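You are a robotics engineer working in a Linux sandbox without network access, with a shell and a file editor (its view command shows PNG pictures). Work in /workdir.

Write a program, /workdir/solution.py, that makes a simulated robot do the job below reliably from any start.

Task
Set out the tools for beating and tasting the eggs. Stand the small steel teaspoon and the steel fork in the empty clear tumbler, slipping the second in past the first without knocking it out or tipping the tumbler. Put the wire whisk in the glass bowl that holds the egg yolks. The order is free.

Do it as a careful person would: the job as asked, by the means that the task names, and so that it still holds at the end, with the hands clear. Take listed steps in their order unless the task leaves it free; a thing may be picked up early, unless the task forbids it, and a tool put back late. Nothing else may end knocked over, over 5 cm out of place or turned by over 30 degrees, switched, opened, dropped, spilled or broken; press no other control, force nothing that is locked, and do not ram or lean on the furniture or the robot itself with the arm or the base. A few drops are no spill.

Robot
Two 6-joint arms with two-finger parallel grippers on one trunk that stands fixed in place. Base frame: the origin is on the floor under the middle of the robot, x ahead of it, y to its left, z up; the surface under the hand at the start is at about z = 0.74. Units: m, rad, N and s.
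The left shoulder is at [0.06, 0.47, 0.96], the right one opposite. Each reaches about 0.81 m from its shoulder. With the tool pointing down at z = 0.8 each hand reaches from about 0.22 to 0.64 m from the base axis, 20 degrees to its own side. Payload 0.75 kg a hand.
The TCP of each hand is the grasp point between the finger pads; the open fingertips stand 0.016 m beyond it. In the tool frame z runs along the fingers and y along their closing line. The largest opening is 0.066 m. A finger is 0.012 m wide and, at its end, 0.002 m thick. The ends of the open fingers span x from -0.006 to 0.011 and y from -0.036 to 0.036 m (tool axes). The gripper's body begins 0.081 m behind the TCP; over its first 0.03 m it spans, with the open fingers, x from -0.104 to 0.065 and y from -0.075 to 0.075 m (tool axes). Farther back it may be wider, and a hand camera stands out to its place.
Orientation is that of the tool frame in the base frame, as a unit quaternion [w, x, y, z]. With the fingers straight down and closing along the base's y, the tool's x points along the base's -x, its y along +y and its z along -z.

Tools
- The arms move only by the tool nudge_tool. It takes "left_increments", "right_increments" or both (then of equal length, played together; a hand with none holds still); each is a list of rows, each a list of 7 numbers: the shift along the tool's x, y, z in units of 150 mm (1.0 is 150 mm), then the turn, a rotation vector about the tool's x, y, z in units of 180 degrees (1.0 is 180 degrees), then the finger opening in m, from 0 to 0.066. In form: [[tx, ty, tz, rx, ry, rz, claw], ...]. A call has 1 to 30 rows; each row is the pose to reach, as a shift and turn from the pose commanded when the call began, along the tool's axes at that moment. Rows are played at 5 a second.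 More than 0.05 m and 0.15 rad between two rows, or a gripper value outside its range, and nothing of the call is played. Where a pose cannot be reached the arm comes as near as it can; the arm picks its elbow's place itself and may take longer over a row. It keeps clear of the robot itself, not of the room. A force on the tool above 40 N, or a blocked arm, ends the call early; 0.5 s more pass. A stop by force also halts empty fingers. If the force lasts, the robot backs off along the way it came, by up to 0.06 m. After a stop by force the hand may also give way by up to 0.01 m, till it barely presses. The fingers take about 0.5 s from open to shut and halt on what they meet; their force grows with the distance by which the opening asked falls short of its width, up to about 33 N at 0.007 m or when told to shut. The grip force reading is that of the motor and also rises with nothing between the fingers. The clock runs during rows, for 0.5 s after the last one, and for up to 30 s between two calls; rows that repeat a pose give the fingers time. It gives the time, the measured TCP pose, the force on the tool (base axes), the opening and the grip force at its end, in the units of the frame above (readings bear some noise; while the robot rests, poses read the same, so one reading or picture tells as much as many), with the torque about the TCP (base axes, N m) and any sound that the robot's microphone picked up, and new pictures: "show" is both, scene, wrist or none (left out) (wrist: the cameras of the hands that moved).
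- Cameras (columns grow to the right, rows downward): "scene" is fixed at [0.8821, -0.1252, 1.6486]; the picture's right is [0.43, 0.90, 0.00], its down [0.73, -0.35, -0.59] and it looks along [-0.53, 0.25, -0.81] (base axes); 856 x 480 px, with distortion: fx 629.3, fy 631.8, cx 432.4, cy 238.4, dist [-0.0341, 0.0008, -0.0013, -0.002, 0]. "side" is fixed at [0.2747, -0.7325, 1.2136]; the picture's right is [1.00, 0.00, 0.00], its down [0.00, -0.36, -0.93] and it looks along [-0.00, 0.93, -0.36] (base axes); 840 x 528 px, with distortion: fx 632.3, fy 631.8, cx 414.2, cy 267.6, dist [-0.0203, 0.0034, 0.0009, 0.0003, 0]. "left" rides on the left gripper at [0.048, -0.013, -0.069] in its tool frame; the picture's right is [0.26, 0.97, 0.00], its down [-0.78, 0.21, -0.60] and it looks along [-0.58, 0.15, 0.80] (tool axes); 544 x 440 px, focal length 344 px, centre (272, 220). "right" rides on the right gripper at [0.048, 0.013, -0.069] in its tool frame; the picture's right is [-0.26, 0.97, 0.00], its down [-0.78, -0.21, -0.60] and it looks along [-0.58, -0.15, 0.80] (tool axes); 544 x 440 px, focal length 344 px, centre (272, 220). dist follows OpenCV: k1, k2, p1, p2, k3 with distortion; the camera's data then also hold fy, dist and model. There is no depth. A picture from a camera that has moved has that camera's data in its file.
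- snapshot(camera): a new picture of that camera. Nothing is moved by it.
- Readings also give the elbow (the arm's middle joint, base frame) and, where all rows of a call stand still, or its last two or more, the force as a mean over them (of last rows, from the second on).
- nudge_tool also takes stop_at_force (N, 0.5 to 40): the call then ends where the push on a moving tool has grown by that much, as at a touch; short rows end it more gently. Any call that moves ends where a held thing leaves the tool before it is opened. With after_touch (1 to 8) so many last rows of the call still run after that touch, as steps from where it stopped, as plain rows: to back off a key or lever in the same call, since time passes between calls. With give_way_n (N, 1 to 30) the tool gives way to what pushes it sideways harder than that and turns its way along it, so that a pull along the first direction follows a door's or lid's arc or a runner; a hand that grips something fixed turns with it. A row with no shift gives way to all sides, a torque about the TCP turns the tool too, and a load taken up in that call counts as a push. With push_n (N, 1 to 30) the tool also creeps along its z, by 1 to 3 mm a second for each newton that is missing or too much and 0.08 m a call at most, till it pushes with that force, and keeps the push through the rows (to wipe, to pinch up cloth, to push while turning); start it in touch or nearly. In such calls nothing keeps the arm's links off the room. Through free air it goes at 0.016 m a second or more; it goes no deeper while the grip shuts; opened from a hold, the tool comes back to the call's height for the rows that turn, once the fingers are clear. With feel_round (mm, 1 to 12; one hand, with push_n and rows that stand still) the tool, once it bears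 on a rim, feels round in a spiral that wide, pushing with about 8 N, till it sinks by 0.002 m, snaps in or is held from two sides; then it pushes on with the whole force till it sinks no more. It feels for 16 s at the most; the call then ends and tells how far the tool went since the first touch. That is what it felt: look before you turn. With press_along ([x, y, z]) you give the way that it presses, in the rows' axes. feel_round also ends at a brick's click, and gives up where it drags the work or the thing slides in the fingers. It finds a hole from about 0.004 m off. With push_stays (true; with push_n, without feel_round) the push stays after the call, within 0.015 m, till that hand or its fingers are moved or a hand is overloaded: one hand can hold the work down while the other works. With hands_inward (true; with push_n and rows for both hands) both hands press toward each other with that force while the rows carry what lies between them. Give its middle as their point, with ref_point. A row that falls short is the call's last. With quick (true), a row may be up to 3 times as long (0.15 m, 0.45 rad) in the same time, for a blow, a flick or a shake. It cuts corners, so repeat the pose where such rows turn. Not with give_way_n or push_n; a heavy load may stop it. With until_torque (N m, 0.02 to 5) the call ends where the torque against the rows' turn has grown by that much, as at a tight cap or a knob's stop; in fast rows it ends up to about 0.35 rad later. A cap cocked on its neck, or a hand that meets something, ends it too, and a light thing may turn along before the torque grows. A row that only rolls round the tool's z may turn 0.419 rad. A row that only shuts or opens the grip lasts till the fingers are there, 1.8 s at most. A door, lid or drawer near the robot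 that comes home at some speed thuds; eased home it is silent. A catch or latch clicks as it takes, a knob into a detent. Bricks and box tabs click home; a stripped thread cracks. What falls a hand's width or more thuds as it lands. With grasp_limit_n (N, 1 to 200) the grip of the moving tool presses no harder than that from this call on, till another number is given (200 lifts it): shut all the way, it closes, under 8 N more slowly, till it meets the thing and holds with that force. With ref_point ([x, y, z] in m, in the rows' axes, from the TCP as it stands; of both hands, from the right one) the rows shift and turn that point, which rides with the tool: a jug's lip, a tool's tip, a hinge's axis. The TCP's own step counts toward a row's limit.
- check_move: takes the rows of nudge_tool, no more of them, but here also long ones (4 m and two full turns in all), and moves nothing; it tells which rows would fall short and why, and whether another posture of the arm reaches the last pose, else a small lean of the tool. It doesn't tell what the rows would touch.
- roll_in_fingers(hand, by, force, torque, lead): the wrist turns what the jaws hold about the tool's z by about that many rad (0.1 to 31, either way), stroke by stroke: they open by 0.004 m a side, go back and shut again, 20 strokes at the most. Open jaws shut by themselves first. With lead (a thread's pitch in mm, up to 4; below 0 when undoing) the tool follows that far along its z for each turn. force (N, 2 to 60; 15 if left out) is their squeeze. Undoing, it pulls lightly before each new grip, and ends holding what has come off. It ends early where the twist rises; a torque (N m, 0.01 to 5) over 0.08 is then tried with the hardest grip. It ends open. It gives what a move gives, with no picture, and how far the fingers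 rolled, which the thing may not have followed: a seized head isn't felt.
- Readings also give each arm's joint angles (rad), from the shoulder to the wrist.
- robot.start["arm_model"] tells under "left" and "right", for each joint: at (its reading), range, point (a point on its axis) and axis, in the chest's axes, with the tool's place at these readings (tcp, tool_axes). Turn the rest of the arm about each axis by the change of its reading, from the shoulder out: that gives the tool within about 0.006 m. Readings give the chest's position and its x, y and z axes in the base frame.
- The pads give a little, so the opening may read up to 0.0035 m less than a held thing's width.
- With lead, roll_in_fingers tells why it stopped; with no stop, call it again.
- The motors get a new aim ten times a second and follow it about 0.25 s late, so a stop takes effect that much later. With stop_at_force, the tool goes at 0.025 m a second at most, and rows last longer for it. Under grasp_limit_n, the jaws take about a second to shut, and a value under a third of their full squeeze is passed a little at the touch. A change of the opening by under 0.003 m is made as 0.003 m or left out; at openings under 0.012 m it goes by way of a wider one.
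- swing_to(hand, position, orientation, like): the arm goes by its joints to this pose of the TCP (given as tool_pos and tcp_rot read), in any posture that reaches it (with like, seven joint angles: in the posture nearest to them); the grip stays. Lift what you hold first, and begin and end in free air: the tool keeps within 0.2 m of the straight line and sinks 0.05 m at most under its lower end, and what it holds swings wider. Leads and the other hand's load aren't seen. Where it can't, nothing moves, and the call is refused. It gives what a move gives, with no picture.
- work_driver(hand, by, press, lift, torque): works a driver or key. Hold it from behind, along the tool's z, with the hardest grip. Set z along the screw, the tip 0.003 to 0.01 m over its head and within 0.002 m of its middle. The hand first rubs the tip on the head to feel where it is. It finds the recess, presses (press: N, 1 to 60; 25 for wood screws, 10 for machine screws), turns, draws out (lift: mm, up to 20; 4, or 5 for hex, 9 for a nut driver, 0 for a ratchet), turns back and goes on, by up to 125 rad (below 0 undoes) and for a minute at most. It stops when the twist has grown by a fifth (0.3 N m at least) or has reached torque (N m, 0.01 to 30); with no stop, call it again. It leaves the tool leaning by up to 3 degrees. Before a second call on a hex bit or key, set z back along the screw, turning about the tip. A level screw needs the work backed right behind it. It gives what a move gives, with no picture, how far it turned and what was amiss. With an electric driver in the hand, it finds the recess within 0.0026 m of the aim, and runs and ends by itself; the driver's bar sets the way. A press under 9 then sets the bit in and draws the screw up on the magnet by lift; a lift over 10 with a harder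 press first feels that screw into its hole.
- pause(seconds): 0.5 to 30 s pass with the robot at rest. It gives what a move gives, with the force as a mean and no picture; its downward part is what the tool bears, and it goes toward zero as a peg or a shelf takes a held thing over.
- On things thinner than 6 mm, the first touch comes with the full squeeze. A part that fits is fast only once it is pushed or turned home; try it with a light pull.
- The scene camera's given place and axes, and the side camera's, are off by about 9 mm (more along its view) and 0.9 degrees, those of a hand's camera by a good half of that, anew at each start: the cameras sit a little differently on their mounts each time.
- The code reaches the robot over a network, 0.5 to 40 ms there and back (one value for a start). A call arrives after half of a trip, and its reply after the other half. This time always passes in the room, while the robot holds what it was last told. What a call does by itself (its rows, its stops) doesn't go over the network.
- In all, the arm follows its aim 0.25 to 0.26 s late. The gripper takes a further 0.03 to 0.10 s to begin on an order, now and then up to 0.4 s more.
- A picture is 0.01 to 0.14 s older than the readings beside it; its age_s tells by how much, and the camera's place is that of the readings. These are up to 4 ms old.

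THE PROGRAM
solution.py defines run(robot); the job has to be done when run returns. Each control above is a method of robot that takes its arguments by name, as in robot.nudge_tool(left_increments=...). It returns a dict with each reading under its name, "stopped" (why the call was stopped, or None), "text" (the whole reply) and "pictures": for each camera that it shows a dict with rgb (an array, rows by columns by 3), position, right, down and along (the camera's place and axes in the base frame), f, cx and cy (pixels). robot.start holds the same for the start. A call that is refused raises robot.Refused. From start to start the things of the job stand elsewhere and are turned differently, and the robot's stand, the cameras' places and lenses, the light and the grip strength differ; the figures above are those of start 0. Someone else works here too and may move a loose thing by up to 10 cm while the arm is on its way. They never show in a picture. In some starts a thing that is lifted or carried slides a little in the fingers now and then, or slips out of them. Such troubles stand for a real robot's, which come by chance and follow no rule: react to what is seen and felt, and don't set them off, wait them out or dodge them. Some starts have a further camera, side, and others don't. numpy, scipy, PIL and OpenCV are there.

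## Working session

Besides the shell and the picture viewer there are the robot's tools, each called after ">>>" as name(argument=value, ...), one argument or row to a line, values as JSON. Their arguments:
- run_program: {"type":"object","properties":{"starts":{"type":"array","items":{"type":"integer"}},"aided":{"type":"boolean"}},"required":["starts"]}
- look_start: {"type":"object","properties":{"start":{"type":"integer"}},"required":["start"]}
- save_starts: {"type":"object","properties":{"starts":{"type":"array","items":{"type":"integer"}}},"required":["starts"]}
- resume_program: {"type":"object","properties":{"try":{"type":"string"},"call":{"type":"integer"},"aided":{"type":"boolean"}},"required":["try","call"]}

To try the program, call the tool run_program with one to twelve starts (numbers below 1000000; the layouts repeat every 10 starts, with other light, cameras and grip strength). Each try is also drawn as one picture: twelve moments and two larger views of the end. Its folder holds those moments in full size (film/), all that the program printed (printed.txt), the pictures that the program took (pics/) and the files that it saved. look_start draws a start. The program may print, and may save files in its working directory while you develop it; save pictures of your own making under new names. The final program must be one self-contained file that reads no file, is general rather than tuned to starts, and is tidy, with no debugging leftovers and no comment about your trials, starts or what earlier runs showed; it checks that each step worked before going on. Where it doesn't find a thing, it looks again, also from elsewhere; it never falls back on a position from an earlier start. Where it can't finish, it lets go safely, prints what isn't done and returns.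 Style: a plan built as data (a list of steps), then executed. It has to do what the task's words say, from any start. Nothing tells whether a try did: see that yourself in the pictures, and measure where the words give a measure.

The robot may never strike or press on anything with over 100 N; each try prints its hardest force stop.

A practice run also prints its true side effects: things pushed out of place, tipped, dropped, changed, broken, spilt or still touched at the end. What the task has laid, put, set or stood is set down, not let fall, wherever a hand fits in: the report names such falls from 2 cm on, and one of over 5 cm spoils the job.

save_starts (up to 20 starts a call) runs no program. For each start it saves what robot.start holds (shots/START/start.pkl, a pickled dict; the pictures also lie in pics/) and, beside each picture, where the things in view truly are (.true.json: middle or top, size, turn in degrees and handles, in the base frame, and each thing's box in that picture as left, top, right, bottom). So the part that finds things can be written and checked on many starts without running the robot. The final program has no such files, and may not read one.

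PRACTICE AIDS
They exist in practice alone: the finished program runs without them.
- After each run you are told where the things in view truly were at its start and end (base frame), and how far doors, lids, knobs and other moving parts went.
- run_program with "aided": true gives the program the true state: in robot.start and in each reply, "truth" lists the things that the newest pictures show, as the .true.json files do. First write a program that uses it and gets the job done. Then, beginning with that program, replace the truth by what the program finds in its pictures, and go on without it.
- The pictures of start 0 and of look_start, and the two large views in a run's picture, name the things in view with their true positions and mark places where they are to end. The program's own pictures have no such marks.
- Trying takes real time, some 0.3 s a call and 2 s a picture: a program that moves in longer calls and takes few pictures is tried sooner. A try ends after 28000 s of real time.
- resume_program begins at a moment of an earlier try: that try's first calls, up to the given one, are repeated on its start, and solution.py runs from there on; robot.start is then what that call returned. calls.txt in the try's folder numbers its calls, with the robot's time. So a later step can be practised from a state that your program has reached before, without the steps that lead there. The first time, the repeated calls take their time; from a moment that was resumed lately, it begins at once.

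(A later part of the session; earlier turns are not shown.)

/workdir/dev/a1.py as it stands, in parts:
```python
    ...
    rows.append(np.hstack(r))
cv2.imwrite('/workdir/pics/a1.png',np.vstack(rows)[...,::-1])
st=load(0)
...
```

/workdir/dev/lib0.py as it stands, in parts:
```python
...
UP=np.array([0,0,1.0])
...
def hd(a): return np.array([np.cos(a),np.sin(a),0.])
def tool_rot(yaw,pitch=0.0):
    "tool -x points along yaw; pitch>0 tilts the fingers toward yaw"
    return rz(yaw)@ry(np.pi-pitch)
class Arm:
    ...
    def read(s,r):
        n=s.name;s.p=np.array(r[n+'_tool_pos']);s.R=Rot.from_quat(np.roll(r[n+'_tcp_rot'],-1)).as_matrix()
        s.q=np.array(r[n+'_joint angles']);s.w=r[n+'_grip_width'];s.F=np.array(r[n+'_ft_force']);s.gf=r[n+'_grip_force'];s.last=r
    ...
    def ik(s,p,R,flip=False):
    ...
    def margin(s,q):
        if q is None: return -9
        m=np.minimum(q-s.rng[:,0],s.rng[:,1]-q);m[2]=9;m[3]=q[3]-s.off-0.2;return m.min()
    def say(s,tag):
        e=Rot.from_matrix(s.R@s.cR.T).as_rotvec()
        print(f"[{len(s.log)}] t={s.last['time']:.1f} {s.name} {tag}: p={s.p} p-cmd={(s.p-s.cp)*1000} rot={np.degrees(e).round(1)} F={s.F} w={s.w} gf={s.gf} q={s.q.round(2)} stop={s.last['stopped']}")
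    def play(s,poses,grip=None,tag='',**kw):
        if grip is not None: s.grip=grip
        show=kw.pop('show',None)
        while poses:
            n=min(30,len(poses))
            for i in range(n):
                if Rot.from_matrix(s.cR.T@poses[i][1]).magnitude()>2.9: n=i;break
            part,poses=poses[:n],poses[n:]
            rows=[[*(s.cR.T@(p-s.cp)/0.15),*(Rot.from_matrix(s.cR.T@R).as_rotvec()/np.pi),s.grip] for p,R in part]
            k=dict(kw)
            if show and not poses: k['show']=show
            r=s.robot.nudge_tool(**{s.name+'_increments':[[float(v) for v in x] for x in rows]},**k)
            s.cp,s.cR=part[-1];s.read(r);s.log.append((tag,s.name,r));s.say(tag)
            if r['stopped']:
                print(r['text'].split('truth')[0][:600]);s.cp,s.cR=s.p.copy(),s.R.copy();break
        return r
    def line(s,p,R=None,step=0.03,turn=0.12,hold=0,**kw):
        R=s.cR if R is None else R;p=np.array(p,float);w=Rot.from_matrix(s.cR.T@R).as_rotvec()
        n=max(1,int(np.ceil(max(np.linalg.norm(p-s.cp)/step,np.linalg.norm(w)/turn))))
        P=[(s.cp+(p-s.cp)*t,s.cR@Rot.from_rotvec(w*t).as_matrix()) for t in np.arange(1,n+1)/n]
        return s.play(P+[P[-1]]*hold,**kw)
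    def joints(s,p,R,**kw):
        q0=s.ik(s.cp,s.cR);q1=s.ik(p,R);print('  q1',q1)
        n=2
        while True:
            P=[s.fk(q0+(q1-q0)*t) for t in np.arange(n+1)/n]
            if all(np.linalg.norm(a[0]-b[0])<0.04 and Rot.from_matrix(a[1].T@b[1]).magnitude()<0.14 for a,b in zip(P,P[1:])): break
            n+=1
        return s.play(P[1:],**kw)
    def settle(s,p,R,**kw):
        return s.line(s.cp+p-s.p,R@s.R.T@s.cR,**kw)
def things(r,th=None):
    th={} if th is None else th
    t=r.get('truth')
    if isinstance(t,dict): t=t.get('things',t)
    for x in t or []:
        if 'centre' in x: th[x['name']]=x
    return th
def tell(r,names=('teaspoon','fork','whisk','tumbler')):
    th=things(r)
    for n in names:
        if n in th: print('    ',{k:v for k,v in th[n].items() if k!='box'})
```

View /workdir/runs/002_start0/film.png

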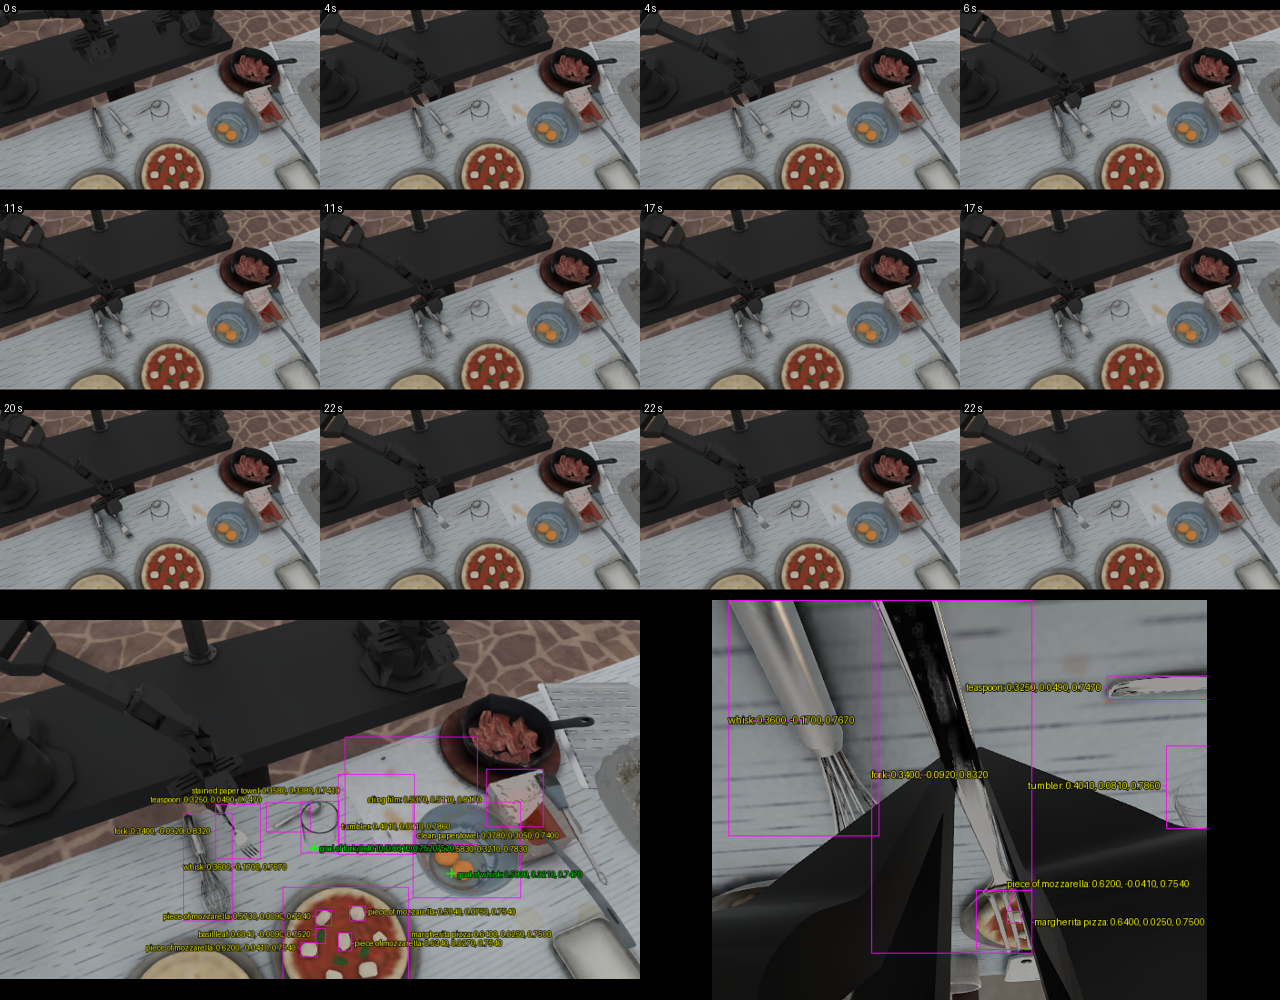

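```bash
cd /workdir; cat > dev/e2lib.py <<'E'
LEN={'fork':0.195,'teaspoon':0.14,'whisk':0.289}
def touch(A,step=0.003,most=0.04,d=-UP,quiet=True):
    for i in range(int(most/step)):
        p=A.p.copy();A.line(A.cp+d*step,tag='_touch',step=step)
        if (A.p-p)@d<0.3*step and i>0: A.say('touched');return True
    A.say('no touch');return False
def pick(A,t,name,back,al):
    yaw=np.radians(t['yaw']);u=hd(yaw);c=np.array(t['centre'])
    g=c+u*(LEN[name]/2-back);g[2]=0.74
    R=tool_rot(yaw,al);g=g-R[:,2]*0.012
    A.joints(g+UP*0.14,R,tag='_hover',grip=0.066)
    A.line(g+UP*0.07,R,tag='_hover')
    A.settle(g+UP*0.06,R,tag='settle',hold=1,show='wrist')
    A.settle(g+UP*0.018,R,tag='low',grip=0.036 if name!='whisk' else 0.05,show='wrist')
    touch(A)
    r=A.line(A.cp,tag='shut',grip=0.0,hold=3,show='both');t=things(r)[name];tell(r,[name])
    u=hd(np.radians(t['yaw']));c=np.array(t['centre'])
    held={'c':A.R.T@(c-A.p),'u':A.R.T@u,'up':A.R.T@UP}
    tip=c+u*LEN[name]/2;tip[2]=t['foot_top_z'][1]-0.003 if name!='whisk' else c[2]
    held['tip']=A.R.T@(tip-A.p);held['name']=name
    A.line(A.cp+UP*0.12,tag='_lift',step=0.02)
    return held
def cmp(A,held,r):
    t=things(r).get(held['name'])
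    if t:
        u=A.R@held['u']
        print('     centre err',(np.array(t['centre'])-A.p-A.R@held['c'])*1000,'pred yaw/tilt',round(np.degrees(np.arctan2(u[1],u[0]))),round(np.degrees(np.arccos((A.R@held['up'])[2]))),'true',t['yaw'],t['tilt'],t['foot_top_z'],t.get('handles'))
def best_az(A,held,C,al,lean,azs):
    out=[]
    for az in azs:
        R=tool_rot(az+np.pi,al-(np.pi/2-lean))
        m=min(A.margin(A.ik(C+UP*h-R@held['tip'],R)) for h in (0.012,0.13))
        out.append((m,az))
    print([(round(np.degrees(a)),round(m,2)) for m,a in out])
    return max(out)[1]
def stand(A,held,C,al,lean,az,side=0.0,near=0.018):
    R=tool_rot(az+np.pi,al-(np.pi/2-lean));f=hd(az);l=hd(az+np.pi/2)
    at=lambda tip:tip-R@held['tip']
    A.line([A.cp[0],A.cp[1],1.0],tag='_up')
    r=A.joints(at(C+UP*0.17-f*0.06),R,tag='over',show='both');cmp(A,held,r)
    A.line(at(C+UP*0.12+l*side),R,tag='_over')
    r=A.settle(at(C+UP*0.105+l*side),R,tag='mouth',show='both');cmp(A,held,r)
    r=A.settle(at(C+UP*0.065-f*near*0.5+l*side),R,tag='_in',step=0.01)
    r=A.settle(at(C+UP*0.03-f*near+l*side),R,tag='in',step=0.01,show='both');cmp(A,held,r);tell(r,['tumbler'])
    touch(A,0.003,0.024)
    r=A.line(A.cp,tag='down',show='both');cmp(A,held,r);tell(r,['tumbler'])
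    r=A.line(A.cp,tag='open',grip=0.03,hold=3,show='both');tell(r,['fork','teaspoon','tumbler'])
    r=A.line(A.cp-A.cR[:,2]*0.07+UP*0.03,tag='back',show='both');tell(r,['fork','teaspoon','tumbler'])
    A.line([A.cp[0],A.cp[1],1.02],tag='_up')
E
python3 - <<'E'
s=open('/workdir/dev/lib0.py').read()
s=s.replace("s.say(tag)\n","s.say(tag) if not tag.startswith('_') else 0\n").replace("print(r['text'].split('truth')[0][:600]);","print(r['stopped']);").replace(";print('  q1',q1)","")
open('/workdir/dev/lib0.py','w').write(s)
E
cat > dev/e2.py <<'E'
def run(robot):
    log=[];A=Arm(robot,'right',log);L=Arm(robot,'left',log)
    th=things(robot.start)
    L.line([0.3,0.38,1.05],tag='_away')
    C=np.array(th['tumbler']['centre']);C[2]=0.74
    al=np.radians(5);lean=np.radians(25)
    for name,back,azs in (('teaspoon',0.122,np.radians([80,90,100])),('fork',0.145,np.radians([10,20,30]))):
        held=pick(A,th[name],name,back,al)
        az=best_az(A,held,C,al,lean,azs)
        stand(A,held,C,al,lean,az)
    A.joints(np.array([0.3,-0.25,1.05]),tool_rot(0),tag='home',show='both')
    robot.snapshot(camera='side')
E
cat dev/lib0.py dev/e2lib.py dev/e2.py > solution.py
```

```text
(no output)
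```

>>> run_program(
  starts=[0],
  aided=true,
)

```text
start 0: the program ran to its end; ended at 89 s after 64 calls; force stops 1, the hardest at 47 N; side effects: none; picture: runs/003_start0/film.png
truly, at the start (base frame, m): teaspoon middle [0.325, 0.049, 0.747], turned 95.0 degrees; tumbler top [0.401, 0.081, 0.752], turned 4.0 degrees; fork middle [0.344, -0.087, 0.751], turned 12.0 degrees; whisk middle [0.36, -0.17, 0.767], turned 0.0 degrees; glass bowl middle [0.583, 0.321, 0.783], turned 0.0 degrees; tumbler middle [0.401, 0.081, 0.786], turned 4.0 degrees; burnt crumb middle [0.256, 0.32, 0.743], turned 95.0 degrees; clean paper towel middle [0.378, 0.305, 0.74], its own corners [[0.264, 0.19, 0.74], [0.492, 0.19, 0.74], [0.492, 0.42, 0.74], [0.264, 0.42, 0.74]], 100% lying open; stained paper towel middle [0.358, 0.338, 0.741], its own corners [[0.233, 0.223, 0.74], [0.483, 0.225, 0.741], [0.482, 0.453, 0.74], [0.23, 0.451, 0.74]], 100% lying open; piece of mozzarella middle [0.573, 0.009, 0.754], turned 114.0 degrees
truly, at the end (base frame, m): teaspoon middle [0.413, 0.108, 0.815], turned -62.0 degrees; tumbler top [0.401, 0.081, 0.752], turned 4.0 degrees; fork middle [0.428, 0.097, 0.83], turned -147.0 degrees; whisk middle [0.36, -0.17, 0.767], turned 0.0 degrees; glass bowl middle [0.583, 0.321, 0.783], turned 0.0 degrees; burnt crumb middle [0.256, 0.32, 0.743], turned 95.0 degrees; stained paper towel middle [0.358, 0.338, 0.741], its own corners [[0.233, 0.223, 0.74], [0.483, 0.225, 0.741], [0.482, 0.453, 0.74], [0.23, 0.451, 0.74]], 100% lying open; clean paper towel middle [0.378, 0.305, 0.74], its own corners [[0.264, 0.19, 0.74], [0.492, 0.19, 0.74], [0.492, 0.42, 0.74], [0.264, 0.42, 0.74]], 100% lying open; cling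 film middle [0.537, 0.511, 0.817], turned -7.0 degrees; bacon rasher middle [0.33, 0.557, 0.764]; bacon rasher middle [0.4, 0.575, 0.765]; bacon rasher middle [0.318, 0.6, 0.765]; cast-iron skillet middle [0.36, 0.67, 0.783], turned 73.0 degrees; round wooden board middle [0.345, 0.608, 0.748], turned 20.0 degrees; bacon rasher middle [0.347, 0.636, 0.765]; basting brush middle [0.639, 0.543, 0.837], turned -11.0 degrees
, 0.081, 0.786], 'size': [0.08, 0.078, 0.092], 'yaw': 4.0, 'tilt': 0, 'foot_top_z': [0.74, 0.832]}
[57] t=76.5 right touched: p=[0.4421 0.1053 0.8832] p-cmd=[1.4426 1.283  9.6653] rot=[ 0.4 -0.2 -0. ] F=[1.3 2.7 5.9] w=0.0092 gf=33.0 q=[ 1.13  0.87  0.    1.13 -1.28  0.55 -1.58] stop=None
[58] t=77.2 right down: p=[0.4421 0.1054 0.8832] p-cmd=[1.4426 1.383  9.6653] rot=[ 0.4 -0.3 -0. ] F=[0.4 1.  5.9] w=0.0092 gf=32.9 q=[ 1.13  0.87  0.    1.13 -1.28  0.55 -1.58] stop=None
     centre err [-2.1452 -7.5752 -1.7356] pred yaw/tilt -149 65 true -152.0 61 [0.743, 0.924] [[0.441, 0.099, 0.856]]
     {'name': 'tumbler', 'centre': [0.401, 0.081, 0.786], 'size': [0.08, 0.078, 0.092], 'yaw': 4.0, 'tilt': 0, 'foot_top_z': [0.74, 0.832]}
[59] t=79.6 right open: p=[0.4415 0.1051 0.8826] p-cmd=[0.8426 1.083  9.0653] rot=[0.2 0.  0. ] F=[-1.7 -3.  -0.6] w=0.0303 gf=0.1 q=[ 1.13  0.87  0.    1.13 -1.27  0.55 -1.59] stop=None
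     {'name': 'fork', 'centre': [0.428, 0.097, 0.83], 'size': [0.195, 0.025, 0.022], 'yaw': -147.0, 'tilt': 58, 'foot_top_z': [0.742, 0.918], 'handles': [[0.443, 0.106, 0.851]]}
     {'name': 'teaspoon', 'centre': [0.413, 0.108, 0.815], 'size': [0.14, 0.029, 0.014], 'yaw': -62.0, 'tilt': 75, 'foot_top_z': [0.746, 0.885], 'handles': [[0.409, 0.115, 0.833]]}
     {'name': 'tumbler', 'centre': [0.401, 0.081, 0.786], 'size': [0.08, 0.078, 0.092], 'yaw': 4.0, 'tilt': 0, 'foot_top_z': [0.74, 0.832]}
[60] t=80.8 right back: p=[0.3899 0.0747 0.9191] p-cmd=[  1.8728   0.8402 -19.372 ] rot=[-1.7  0.8  0.6] F=[ 9.3 19.  -6.5] w=0.0303 gf=0.0 q=[ 1.2   0.65  0.    1.4  -1.29  0.59 -1.54] stop=None
     {'name': 'fork', 'centre': [0.428, 0.097, 0.83], 'size': [0.195, 0.025, 0.022], 'yaw': -147.0, 'tilt': 58, 'foot_top_z': [0.742, 0.918], 'handles': [[0.443, 0.106, 0.851]]}
     {'name': 'teaspoon', 'centre': [0.413, 0.108, 0.815], 'size': [0.14, 0.029, 0.014], 'yaw': -62.0, 'tilt': 75, 'foot_top_z': [0.746, 0.885], 'handles': [[0.409, 0.115, 0.833]]}
     {'name': 'tumbler', 'centre': [0.401, 0.081, 0.786], 'size': [0.08, 0.078, 0.092], 'yaw': 4.0, 'tilt': 0, 'foot_top_z': [0.74, 0.832]}
[62] t=86.7 right home: p=[ 0.366  -0.1922  1.0299] p-cmd=[ 3.7719  4.6015 -6.9562] rot=[-0.8  0.7  1.2] F=[10.5 14.6  4.2] w=0.0303 gf=0.0 q=[ 0.86  0.08  0.    1.6  -0.25  1.31  0.07] stop=None
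[63] t=88.6 right home: p=[ 0.3044 -0.2475  1.0472] p-cmd=[ 4.4  2.5 -2.8] rot=[-0.6  0.5  1.1] F=[11.3 11.4  4.6] w=0.0303 gf=0.0 q=[ 0.74 -0.09  0.    1.71 -0.    1.53  0.72] stop=None
```

```bash
cd /workdir; grep -v "'tumbler'" runs/003_start0/printed.txt | sed -e "s/'size': \[[^]]*\], //" | cut -c1-190 | head -50; ls runs/003_start0/pics | grep png | tr '\n' ' '
```

```text
[4] t=7.4 right settle: p=[ 0.3292 -0.0035  0.8119] p-cmd=[ 0.4535  3.188  10.3913] rot=[ 0.9 -0.7  0.2] F=[3.1 5.5 5.3] w=0.066 gf=0.0 q=[ 1.03  0.76  0.    1.24  0.06  1.06 -0.65] stop=Non
[5] t=8.4 right low: p=[ 0.33   -0.0039  0.7687] p-cmd=[0.8302 3.132  9.137 ] rot=[ 0.6 -0.8  0.2] F=[-2.   0.   4.7] w=0.036 gf=0.0 q=[ 1.03  0.84  0.    1.24  0.06  1.   -0.66] stop=None
[10] t=13.1 right touched: p=[ 0.3302 -0.0047  0.7571] p-cmd=[ 1.0302  2.332  12.537 ] rot=[ 0.5 -0.4 -0.1] F=[ -8.3 -15.5  12.9] w=0.0357 gf=0.0 q=[ 1.02  0.87  0.    1.24  0.06  0.98 -0.66
[11] t=14.6 right shut: p=[ 0.334  -0.0048  0.7568] p-cmd=[ 4.8302  2.232  12.237 ] rot=[ 0.7 -0.9 -0.1] F=[ -9.5 -17.8  10.2] w=0.0082 gf=32.7 q=[ 1.02  0.87  0.    1.23  0.06  0.97 -0.66] 
     {'name': 'teaspoon', 'centre': [0.33, 0.05, 0.747], 'yaw': 94.0, 'tilt': 1, 'foot_top_z': [0.74, 0.755], 'handles': [[0.332, 0.03, 0.747]]}
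[(80, np.float64(0.34)), (90, np.float64(0.3)), (100, np.float64(0.23))]
[14] t=23.1 right over: p=[0.3736 0.0793 1.0017] p-cmd=[ -0.6046   3.2766 -18.4127] rot=[-1.5  0.7  0.8] F=[16.5 20.7  0.3] w=0.0082 gf=32.8 q=[0.9  0.54 0.   1.25 0.82 0.73 1.58] stop=None
[15] t=24.4 right over: p=[0.3999 0.0736 1.0066] p-cmd=[ -0.4985   3.776  -18.4759] rot=[-1.5  1.   0.7] F=[15.5 19.6 -1.3] w=0.0082 gf=32.5 q=[0.88 0.52 0.   1.32 0.96 0.56 1.98] stop=None
     centre err [ 4.8231 -0.9364  1.8404] pred yaw/tilt -102 63 true -104.0 67 [0.887, 1.022] [[0.403, 0.065, 0.972]]
[17] t=26.3 right mouth: p=[0.4139 0.1309 0.9682] p-cmd=[ 2.4653 -0.2249 11.0481] rot=[ 0.4 -0.6  0.1] F=[4.1 3.7 5. ] w=0.0082 gf=32.4 q=[0.93 0.74 0.   1.09 0.96 0.49 1.99] stop=None
     centre err [ 6.3041 -1.3588  0.9005] pred yaw/tilt -100 66 true -102.0 69 [0.847, 0.983] [[0.419, 0.123, 0.933]]
[19] t=29.3 right in: p=[0.4072 0.1116 0.885 ] p-cmd=[-1.7809  3.5399 10.9963] rot=[ 1.  -0.4  0.6] F=[2.6 4.3 3.9] w=0.0082 gf=32.8 q=[0.91 0.8  0.   1.27 1.39 0.43 1.51] stop=None
     centre err [ 7.7924 -2.3931 -0.1085] pred yaw/tilt -102 65 true -103.0 68 [0.764, 0.898] [[0.414, 0.102, 0.849]]
[27] t=36.9 right no touch: p=[0.4099 0.1101 0.8633] p-cmd=[ 0.9191  2.0399 13.2963] rot=[ 0.9 -0.7  0.1] F=[-1.5 -2.5  6.9] w=0.0082 gf=33.3 q=[0.91 0.83 0.   1.28 1.5  0.41 1.4 ] stop=None
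[28] t=37.6 right down: p=[0.4099 0.1102 0.8633] p-cmd=[ 0.9191  2.1399 13.2963] rot=[ 1.  -0.6  0.1] F=[-2.9 -3.1  7.4] w=0.0082 gf=32.9 q=[0.91 0.83 0.   1.28 1.5  0.41 1.4 ] stop=None
     centre err [ 6.0326 -9.0443  2.6082] pred yaw/tilt -102 65 true -103.0 61 [0.748, 0.877] [[0.416, 0.096, 0.829]]
[29] t=39.6 right open: p=[0.41   0.1106 0.8636] p-cmd=[ 1.0191  2.5399 13.5963] rot=[ 1.1 -0.7  0.1] F=[ 1.5  2.5 -0.3] w=0.0301 gf=0.2 q=[0.91 0.83 0.   1.28 1.51 0.41 1.38] stop=None
     {'name': 'fork', 'centre': [0.344, -0.087, 0.751], 'yaw': 12.0, 'tilt': 0, 'foot_top_z': [0.74, 0.762], 'handles': [[0.317, -0.093, 0.747]]}
     {'name': 'teaspoon', 'centre': [0.412, 0.093, 0.808], 'yaw': -100.0, 'tilt': 57, 'foot_top_z': [0.745, 0.872], 'handles': [[0.414, 0.104, 0.824]]}
[30] t=40.8 right back: p=[0.3968 0.0512 0.9007] p-cmd=[ -1.5896   2.2188 -15.3247] rot=[-0.8  0.7 -0. ] F=[11.6 14.2 -7.9] w=0.0301 gf=0.0 q=[0.86 0.61 0.   1.56 1.49 0.46 1.37] stop=None
     {'name': 'fork', 'centre': [0.344, -0.087, 0.751], 'yaw': 12.0, 'tilt': 0, 'foot_top_z': [0.74, 0.762], 'handles': [[0.317, -0.093, 0.747]]}
     {'name': 'teaspoon', 'centre': [0.412, 0.093, 0.808], 'yaw': -100.0, 'tilt': 57, 'foot_top_z': [0.745, 0.872], 'handles': [[0.414, 0.104, 0.824]]}
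[34] t=48.0 right settle: p=[ 0.296  -0.0959  0.8107] p-cmd=[0.5701 4.0865 8.8913] rot=[ 0.9 -0.5 -0.1] F=[2.1 2.8 6.4] w=0.066 gf=0.1 q=[ 1.04  0.5   0.    1.74 -0.09  0.85  0.88] stop=None
[35] t=48.9 right low: p=[ 0.2952 -0.096   0.7702] p-cmd=[-0.7449  5.1798  9.137 ] rot=[ 0.8 -0.7  0.2] F=[2.3 4.6 4.9] w=0.036 gf=0.1 q=[ 1.04  0.58  0.    1.76 -0.1   0.74  0.89] stop=None
[40] t=53.6 right touched: p=[ 0.2955 -0.0974  0.7572] p-cmd=[-0.4449  3.7798 11.137 ] rot=[ 0.7 -0.6  0.1] F=[-5.1 -5.5 15.1] w=0.0364 gf=0.8 q=[ 1.04  0.61  0.    1.76 -0.1   0.72  0.9 ] s
[41] t=54.3 right shut: p=[ 0.2983 -0.1031  0.7571] p-cmd=[ 2.3551 -1.9202 11.037 ] rot=[-0.1 -0.6 -0.4] F=[-0.4 -1.3 -0.7] w=0.0247 gf=0.1 q=[ 1.03  0.61  0.    1.77 -0.11  0.73  0.9 ] stop
stopped in row 1 (right hand): the force on the tool passed its limit at 47 N (the readings are from after the stop); the commanded pose is now the measured one
     {'name': 'fork', 'centre': [0.348, -0.094, 0.751], 'yaw': 12.0, 'tilt': 0, 'foot_top_z': [0.74, 0.762], 'handles': [[0.321, -0.099, 0.747]]}
[(10, np.float64(0.11)), (20, np.float64(0.25)), (30, np.float64(0.3))]
[44] t=62.6 right over: p=[0.4034 0.0393 1.0301] p-cmd=[-1.2435 -3.4203  0.0402] rot=[-0.2  0.6 -0.2] F=[ -6.2 -17.2  -2.1] w=0.0092 gf=33.3 q=[ 1.14  0.49  0.    1.22 -0.75  0.85 -1.48] sto
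[45] t=64.1 right over: p=[0.4044 0.0792 1.0416] p-cmd=[-0.8985 -3.5543 -1.5837] rot=[-0.3  0.9 -0.3] F=[ -9.3 -22.4  -3.4] w=0.0092 gf=33.0 q=[ 1.17  0.55  0.    1.17 -0.9   0.73 -2.01] sto
     centre err [ 4.7168 -0.9989 -6.5403] pred yaw/tilt -150 64 true -153.0 69 [0.892, 1.083] [[0.405, 0.077, 1.012]]
[47] t=66.0 right mouth: p=[0.4576 0.1152 0.9818] p-cmd=[-3.32    0.6915  1.6326] rot=[-0.4  0.5  0.3] F=[ -5.3 -10.2   2.5] w=0.0092 gf=32.3 q=[ 1.11  0.82  0.    0.9  -0.89  0.66 -2.06] st
     centre err [ 5.4646 -1.1836 -5.3948] pred yaw/tilt -149 65 true -152.0 71 [0.832, 1.024] [[0.46, 0.113, 0.952]]
[49] t=69.1 right in: p=[0.4431 0.1035 0.9034] p-cmd=[ 2.4426 -0.517   5.8653] rot=[ 0.2  0.1 -0.3] F=[2.2 3.9 4.3] w=0.0092 gf=33.1 q=[ 1.13  0.84  0.    1.12 -1.2   0.56 -1.66] stop=None
     centre err [ 0.1865 -5.5235 -3.054 ] pred yaw/tilt -149 65 true -152.0 63 [0.761, 0.944] [[0.443, 0.098, 0.875]]
[57] t=76.5 right touched: p=[0.4421 0.1053 0.8832] p-cmd=[1.4426 1.283  9.6653] rot=[ 0.4 -0.2 -0. ] F=[1.3 2.7 5.9] w=0.0092 gf=33.0 q=[ 1.13  0.87  0.    1.13 -1.28  0.55 -1.58] stop=None
[58] t=77.2 right down: p=[0.4421 0.1054 0.8832] p-cmd=[1.4426 1.383  9.6653] rot=[ 0.4 -0.3 -0. ] F=[0.4 1.  5.9] w=0.0092 gf=32.9 q=[ 1.13  0.87  0.    1.13 -1.28  0.55 -1.58] stop=None
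     centre err [-2.1452 -7.5752 -1.7356] pred yaw/tilt -149 65 true -152.0 61 [0.743, 0.924] [[0.441, 0.099, 0.856]]
[59] t=79.6 right open: p=[0.4415 0.1051 0.8826] p-cmd=[0.8426 1.083  9.0653] rot=[0.2 0.  0. ] F=[-1.7 -3.  -0.6] w=0.0303 gf=0.1 q=[ 1.13  0.87  0.    1.13 -1.27  0.55 -1.59] stop=None
     {'name': 'fork', 'centre': [0.428, 0.097, 0.83], 'yaw': -147.0, 'tilt': 58, 'foot_top_z': [0.742, 0.918], 'handles': [[0.443, 0.106, 0.851]]}
     {'name': 'teaspoon', 'centre': [0.413, 0.108, 0.815], 'yaw': -62.0, 'tilt': 75, 'foot_top_z': [0.746, 0.885], 'handles': [[0.409, 0.115, 0.833]]}
[60] t=80.8 right back: p=[0.3899 0.0747 0.9191] p-cmd=[  1.8728   0.8402 -19.372 ] rot=[-1.7  0.8  0.6] F=[ 9.3 19.  -6.5] w=0.0303 gf=0.0 q=[ 1.2   0.65  0.    1.4  -1.29  0.59 -1.54] stop
     {'name': 'fork', 'centre': [0.428, 0.097, 0.83], 'yaw': -147.0, 'tilt': 58, 'foot_top_z': [0.742, 0.918], 'handles': [[0.443, 0.106, 0.851]]}
     {'name': 'teaspoon', 'centre': [0.413, 0.108, 0.815], 'yaw': -62.0, 'tilt': 75, 'foot_top_z': [0.746, 0.885], 'handles': [[0.409, 0.115, 0.833]]}
[62] t=86.7 right home: p=[ 0.366  -0.1922  1.0299] p-cmd=[ 3.7719  4.6015 -6.9562] rot=[-0.8  0.7  1.2] F=[10.5 14.6  4.2] w=0.0303 gf=0.0 q=[ 0.86  0.08  0.    1.6  -0.25  1.31  0.07] stop
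[63] t=88.6 right home: p=[ 0.3044 -0.2475  1.0472] p-cmd=[ 4.4  2.5 -2.8] rot=[-0.6  0.5  1.1] F=[11.3 11.4  4.6] w=0.0303 gf=0.0 q=[ 0.74 -0.09  0.    1.71 -0.    1.53  0.72] stop=None
000_left.png 000_right.png 000_scene.png 000_side.png 005_right.png 006_right.png 013_right.png 013_scene.png 018_right.png 018_scene.png 020_right.png 020_scene.png 022_right.png 022_scene.png 032_right.png 032_scene.png 033_right.png 033_scene.png 034_right.png 034_scene.png 039_right.png 040_right.png 047_right.png 047_scene.png 052_right.png 052_scene.png 054_right.png 054_scene.png 056_right.png 056_scene.png 066_right.png 066_scene.png 067_right.png 067_scene.png 068_right.png 068_scene.png 072_right.png 072_scene.png 073_side.png 
```

View /workdir/runs/003_start0/film.png

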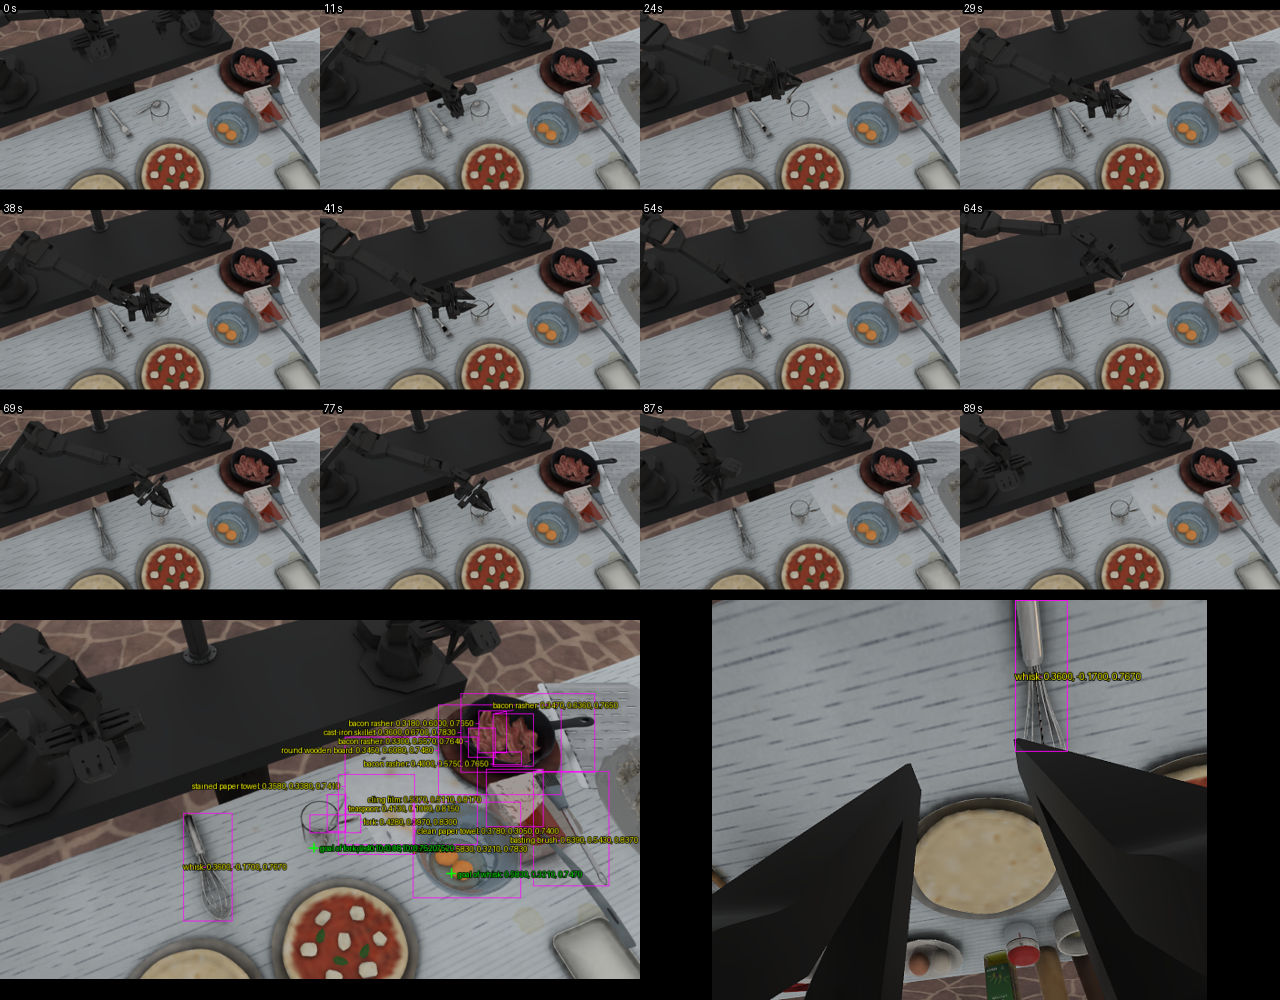

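```bash
cd /workdir; cat > dev/mont.py <<'E'
import sys,cv2,numpy as np
# mont.py out cols scale file[:x0,y0,x1,y1[,zoom]] ...
out,cols,sc=sys.argv[1],int(sys.argv[2]),float(sys.argv[3]);ims=[]
for a in sys.argv[4:]:
    f,*c=a.split(':');im=cv2.imread(f);z=sc
    if c:
        v=[float(x) for x in c[0].split(',')];x0,y0,x1,y1=map(int,v[:4]);im=im[y0:y1,x0:x1]
        if len(v)>4: z=v[4]
    im=cv2.resize(im,None,fx=z,fy=z,interpolation=cv2.INTER_CUBIC if z>1 else cv2.INTER_AREA)
    cv2.putText(im,f.split('/')[-1][:-4],(3,12),0,0.4,(0,255,255),1);ims.append(im)
h=max(i.shape[0] for i in ims);w=max(i.shape[1] for i in ims);rows=-(-len(ims)//cols)
W=np.zeros((rows*h,cols*w,3),np.uint8)
for k,i in enumerate(ims): W[k//cols*h:k//cols*h+i.shape[0],k%cols*w:k%cols*w+i.shape[1]]=i
cv2.imwrite('/workdir/pics/'+out+'.png',W)
E
cd runs/003_start0/pics; python3 /workdir/dev/mont.py v 3 0.85 005_right.png 006_right.png 013_right.png 018_right.png 020_right.png 039_right.png 047_right.png 052_right.png 073_side.png:440,250,600,390,2.7
```

```text
(no output)
```

View /workdir/pics/v.png

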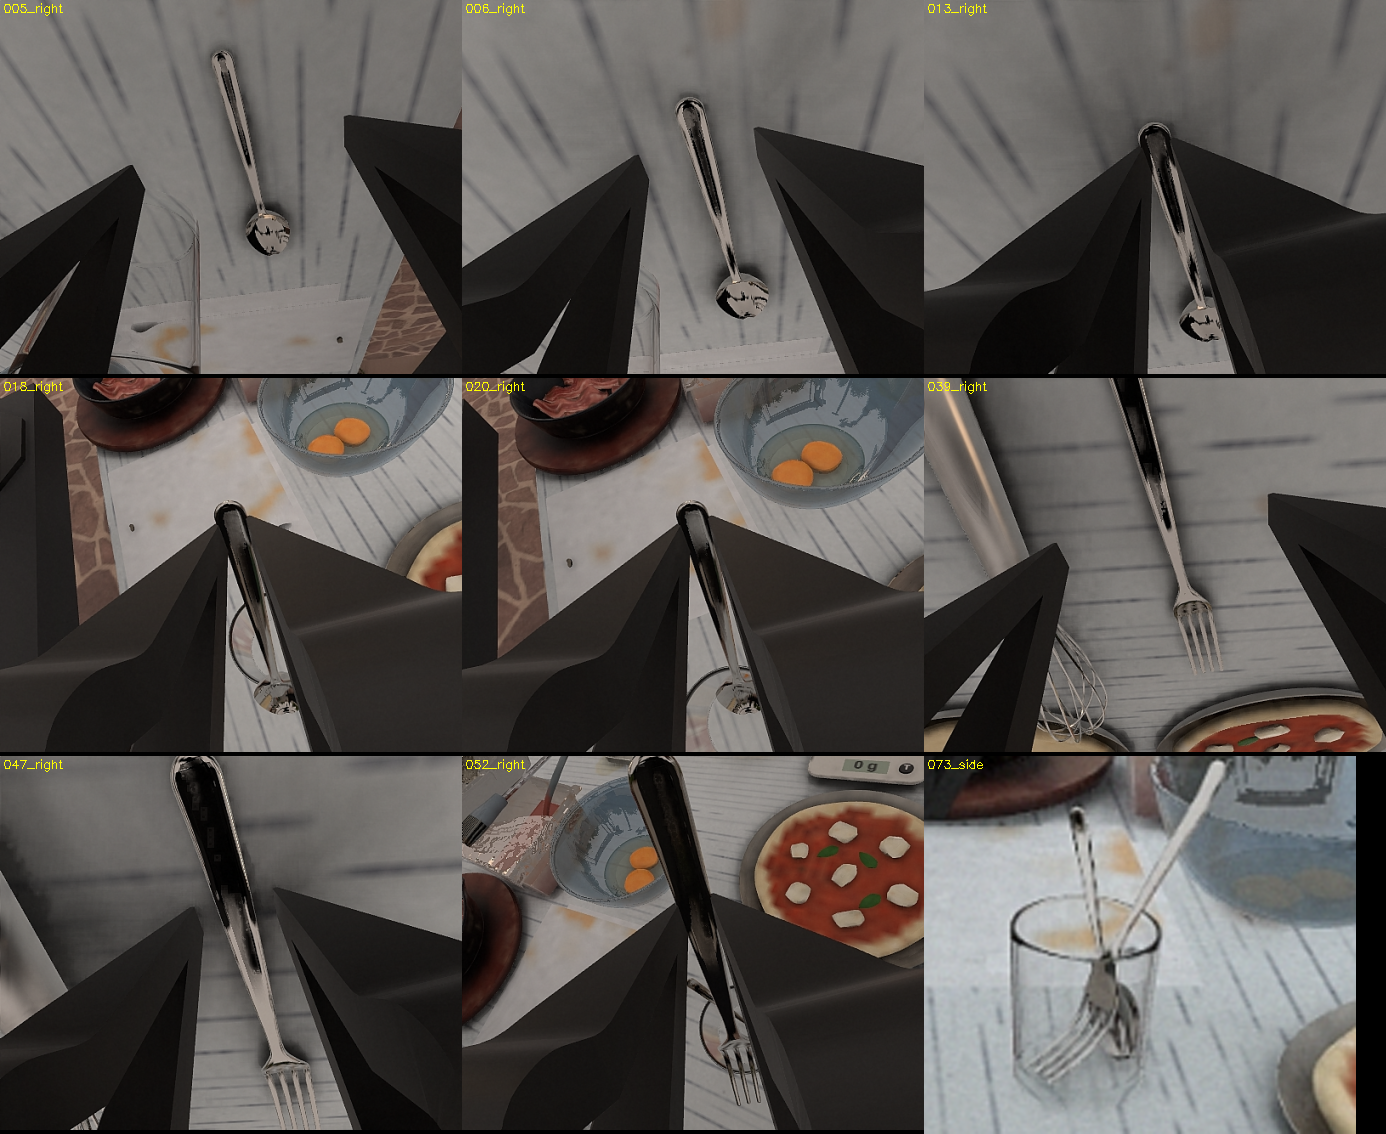

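```bash
cd /workdir; cat > dev/e3.py <<'E'
def run(robot):
    log=[];arms={n:Arm(robot,n,log) for n in('left','right')}
    th=things(robot.start);out=[]
    C=np.array(th['tumbler']['centre']);C[2]=0.74
    def shot(A,p,R,tag,line=False):
        if A.margin(A.ik(np.array(p),R))<0.03: print('skip',tag);return
        r=(A.line if line else A.joints)(np.array(p),R,tag='_'+tag,show='wrist')
        out.append(dict(tag=tag,hand=A.name,pic=r['pictures'][A.name],p=A.p,R=A.R,q=A.q,truth=r['truth'],w=A.w,F=A.F))
    for n,sg in(('left',1),('right',-1)):
        arms[n].joints(np.array([0.33,sg*0.42,1.05]),tool_rot(0),tag='_park')
    for n,sg in(('right',-1),('left',1)):
        A=arms[n];h=np.arctan2(*(C-A.sh)[1::-1]);c=np.array([0.34,-0.12 if sg<0 else 0.04,0.96])
        shot(A,c+[0,0,0.1],tool_rot(0,-0.3),'survey')
        for y in(-130,-65,0,65,130):
            shot(A,c,tool_rot(h+np.radians(y),0.1),f'yaw{y}')
        shot(A,c-[0,0,0.07],A.cR,'lower',True)
        shot(A,c,A.cR,'higher',True)
        for d in(-35,35):
            az=h+np.radians(d);R=tool_rot(az+np.pi,np.radians(10-60));f=hd(az)
            for back,z in((0.17,1.0),(0.08,0.98),(-0.05,0.96),(-0.05,0.90)):
                shot(A,[*(C-f*back)[:2],z],R,f'ins{d}_{back}_{z}',back!=0.17)
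            A.line(A.cp+UP*0.1,tag='_up')
        A.joints(np.array([0.33,sg*0.42,1.05]),tool_rot(0),tag='_park')
    pickle.dump(dict(shots=out,th=th),open('data.pkl','wb'))
E
cat dev/lib0.py dev/e3.py > solution.py
```

```text
(no output)
```

>>> run_program(
  starts=[0,1,6,8],
  aided=true,
)

```text
start 0: the program ran to its end; ended at 93 s after 43 calls; force stops 0; side effects: none; picture: runs/004_start0/film.png
truly, at the start (base frame, m): teaspoon middle [0.325, 0.049, 0.747], turned 95.0 degrees; tumbler top [0.401, 0.081, 0.752], turned 4.0 degrees; fork middle [0.344, -0.087, 0.751], turned 12.0 degrees; whisk middle [0.36, -0.17, 0.767], turned 0.0 degrees; glass bowl middle [0.583, 0.321, 0.783], turned 0.0 degrees; tumbler middle [0.401, 0.081, 0.786], turned 4.0 degrees; burnt crumb middle [0.256, 0.32, 0.743], turned 95.0 degrees; clean paper towel middle [0.378, 0.305, 0.74], its own corners [[0.264, 0.19, 0.74], [0.492, 0.19, 0.74], [0.492, 0.42, 0.74], [0.264, 0.42, 0.74]], 100% lying open; stained paper towel middle [0.358, 0.338, 0.741], its own corners [[0.233, 0.223, 0.74], [0.483, 0.225, 0.741], [0.482, 0.453, 0.74], [0.23, 0.451, 0.74]], 100% lying open; piece of mozzarella middle [0.573, 0.009, 0.754], turned 114.0 degrees
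truly, at the end (base frame, m): teaspoon middle [0.325, 0.049, 0.747], turned 95.0 degrees; tumbler top [0.401, 0.081, 0.752], turned 4.0 degrees; fork middle [0.344, -0.087, 0.751], turned 12.0 degrees; whisk middle [0.36, -0.17, 0.767], turned 0.0 degrees; glass bowl middle [0.583, 0.321, 0.783], turned 0.0 degrees; cling film middle [0.537, 0.511, 0.817], turned -7.0 degrees; bacon rasher middle [0.33, 0.557, 0.764]; stained paper towel middle [0.358, 0.338, 0.741], its own corners [[0.233, 0.223, 0.74], [0.483, 0.225, 0.741], [0.482, 0.453, 0.74], [0.23, 0.451, 0.74]], 100% lying open; bacon rasher middle [0.4, 0.575, 0.765]; clean paper towel middle [0.378, 0.305, 0.74], its own corners [[0.264, 0.19, 0.74], [0.492, 0.19, 0.74], [0.492, 0.42, 0.74], [0.264, 0.42, 0.74]], 100% lying open; bacon rasher middle [0.318, 0.6, 0.765]; basting brush middle [0.639, 0.543, 0.837], turned -11.0 degrees; cast-iron skillet middle [0.36, 0.67, 0.783], turned 73.0 degrees; round wooden board middle [0.345, 0.608, 0.748], turned 20.0 degrees; bacon rasher middle [0.347, 0.636, 0.765]; sauce tub middle [0.571, 0.507, 0.785], turned -7.0 degrees
skip survey

start 1: the program ran to its end; ended at 92 s after 43 calls; force stops 0; side effects: none; picture: runs/004_start1/film.png
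truly, at the start (base frame, m): teaspoon middle [0.4, -0.1, 0.747], turned 0.0 degrees; tumbler top [0.389, 0.024, 0.752], turned 137.0 degrees; fork middle [0.321, -0.182, 0.751], turned -177.0 degrees; whisk middle [0.396, -0.36, 0.767], turned -100.0 degrees; glass bowl middle [0.583, 0.221, 0.783], turned 0.0 degrees; tumbler middle [0.389, 0.024, 0.786], turned 137.0 degrees; clean paper towel middle [0.378, 0.205, 0.74], its own corners [[0.264, 0.09, 0.74], [0.492, 0.09, 0.74], [0.492, 0.32, 0.74], [0.264, 0.32, 0.74]], 100% lying open; stained paper towel middle [0.358, 0.238, 0.741], its own corners [[0.233, 0.123, 0.74], [0.483, 0.125, 0.741], [0.482, 0.353, 0.74], [0.23, 0.351, 0.74]], 100% lying open; egg yolk middle [0.557, 0.21, 0.749]; piece of mozzarella middle [0.594, -0.025, 0.754], turned 167.0 degrees; piece of mozzarella middle [0.573, -0.091, 0.754], turned 114.0 degrees; egg yolk middle [0.599, 0.222, 0.749]; cling film middle [0.537, 0.411, 0.817], turned -7.0 degrees; basil leaf middle [0.604, -0.109, 0.752], turned 140.0 degrees; piece of mozzarella middle [0.659, -0.009, 0.754], turned 3.0 degrees; piece of mozzarella middle [0.634, -0.073, 0.754], turned 160.0 degrees
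truly, at the end (base frame, m): teaspoon middle [0.4, -0.1, 0.747], turned 0.0 degrees; tumbler top [0.389, 0.024, 0.752], turned 137.0 degrees; fork middle [0.321, -0.182, 0.751], turned -177.0 degrees; whisk middle [0.396, -0.36, 0.767], turned -100.0 degrees; glass bowl middle [0.583, 0.221, 0.783], turned 0.0 degrees; bacon rasher middle [0.33, 0.457, 0.764]; cling film middle [0.537, 0.411, 0.817], turned -7.0 degrees; bacon rasher middle [0.318, 0.5, 0.765]; cast-iron skillet middle [0.36, 0.57, 0.783], turned 73.0 degrees; bacon rasher middle [0.4, 0.475, 0.765]; bacon rasher middle [0.347, 0.536, 0.765]; round wooden board middle [0.345, 0.508, 0.748], turned 20.0 degrees; basting brush middle [0.639, 0.443, 0.837], turned -11.0 degrees; bacon rasher middle [0.361, 0.575, 0.764]; stained paper towel middle [0.358, 0.238, 0.741], its own corners [[0.233, 0.123, 0.74], [0.483, 0.125, 0.741], [0.482, 0.353, 0.74], [0.23, 0.351, 0.74]], 100% lying open; sauce tub middle [0.571, 0.407, 0.785], turned -7.0 degrees
skip survey

start 6: the program ran to its end; ended at 93 s after 43 calls; force stops 0; side effects: none; picture: runs/004_start6/film.png
truly, at the start (base frame, m): teaspoon middle [0.357, -0.058, 0.747], turned -160.0 degrees; tumbler top [0.366, 0.078, 0.752], turned -123.0 degrees; fork middle [0.39, -0.12, 0.751], turned 0.0 degrees; whisk middle [0.36, -0.22, 0.767], turned 0.0 degrees; glass bowl middle [0.583, 0.271, 0.783], turned 0.0 degrees; tumbler middle [0.366, 0.078, 0.786], turned -123.0 degrees; burnt crumb middle [0.256, 0.27, 0.743], turned 95.0 degrees; clean paper towel middle [0.378, 0.255, 0.74], its own corners [[0.264, 0.14, 0.74], [0.492, 0.14, 0.74], [0.492, 0.37, 0.74], [0.264, 0.37, 0.74]], 100% lying open;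 stained paper towel middle [0.358, 0.288, 0.741], its own corners [[0.233, 0.173, 0.74], [0.483, 0.175, 0.741], [0.482, 0.403, 0.74], [0.23, 0.401, 0.74]], 100% lying open; piece of mozzarella middle [0.573, -0.041, 0.754], turned 114.0 degrees; piece of mozzarella middle [0.594, 0.025, 0.754], turned 167.0 degrees
truly, at the end (base frame, m): teaspoon middle [0.357, -0.058, 0.747], turned -160.0 degrees; tumbler top [0.366, 0.078, 0.752], turned -123.0 degrees; fork middle [0.39, -0.12, 0.751], turned 0.0 degrees; whisk middle [0.36, -0.22, 0.767], turned 0.0 degrees; glass bowl middle [0.583, 0.271, 0.783], turned 0.0 degrees; cling film middle [0.537, 0.461, 0.817], turned -7.0 degrees; bacon rasher middle [0.33, 0.507, 0.764]; bacon rasher middle [0.4, 0.525, 0.765]; bacon rasher middle [0.318, 0.55, 0.765]; cast-iron skillet middle [0.36, 0.62, 0.783], turned 73.0 degrees; basting brush middle [0.639, 0.493, 0.837], turned -11.0 degrees; bacon rasher middle [0.347, 0.586, 0.765]; round wooden board middle [0.345, 0.558, 0.748], turned 20.0 degrees; stained paper towel middle [0.358, 0.288, 0.741], its own corners [[0.233, 0.173, 0.74], [0.483, 0.175, 0.741], [0.482, 0.403, 0.74], [0.23, 0.401, 0.74]], 100% lying open; bacon rasher middle [0.361, 0.625, 0.764]; clean paper towel middle [0.378, 0.255, 0.74], its own corners [[0.264, 0.14, 0.74], [0.492, 0.14, 0.74], [0.492, 0.37, 0.74], [0.264, 0.37, 0.74]], 100% lying open
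skip survey

start 8: the program ran to its end; ended at 93 s after 43 calls; force stops 0; side effects: none; picture: runs/004_start8/film.png
truly, at the start (base frame, m): teaspoon middle [0.396, -0.049, 0.747], turned 169.0 degrees; tumbler top [0.417, 0.053, 0.752], turned 165.0 degrees; fork middle [0.44, -0.12, 0.751], turned 0.0 degrees; whisk middle [0.477, -0.342, 0.767], turned 89.0 degrees; glass bowl middle [0.633, 0.271, 0.783], turned 0.0 degrees; tumbler middle [0.417, 0.053, 0.786], turned 165.0 degrees; burnt crumb middle [0.306, 0.27, 0.743], turned 95.0 degrees; clean paper towel middle [0.428, 0.255, 0.74], its own corners [[0.314, 0.14, 0.74], [0.542, 0.14, 0.74], [0.542, 0.37, 0.74], [0.314, 0.37, 0.74]], 100% lying open; stained paper towel middle [0.408, 0.288, 0.741], its own corners [[0.283, 0.173, 0.74], [0.533, 0.175, 0.741], [0.532, 0.403, 0.74], [0.28, 0.401, 0.74]], 100% lying open
truly, at the end (base frame, m): teaspoon middle [0.396, -0.049, 0.747], turned 169.0 degrees; tumbler top [0.417, 0.053, 0.752], turned 165.0 degrees; fork middle [0.44, -0.12, 0.751], turned 0.0 degrees; whisk middle [0.477, -0.342, 0.767], turned 89.0 degrees; glass bowl middle [0.633, 0.271, 0.783], turned 0.0 degrees; bacon rasher middle [0.38, 0.507, 0.764]; bacon rasher middle [0.368, 0.55, 0.765]; bacon rasher middle [0.45, 0.525, 0.765]; cast-iron skillet middle [0.41, 0.62, 0.783], turned 73.0 degrees; cling film middle [0.587, 0.461, 0.817], turned -7.0 degrees; bacon rasher middle [0.397, 0.586, 0.765]; round wooden board middle [0.395, 0.558, 0.748], turned 20.0 degrees; stained paper towel middle [0.408, 0.288, 0.741], its own corners [[0.283, 0.173, 0.74], [0.533, 0.175, 0.741], [0.532, 0.403, 0.74], [0.28, 0.401, 0.74]], 100% lying open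; bacon rasher middle [0.411, 0.625, 0.764]; clean paper towel middle [0.428, 0.255, 0.74], its own corners [[0.314, 0.14, 0.74], [0.542, 0.14, 0.74], [0.542, 0.37, 0.74], [0.314, 0.37, 0.74]], 100% lying open; basting brush middle [0.689, 0.493, 0.837], turned -11.0 degrees
skip survey
```

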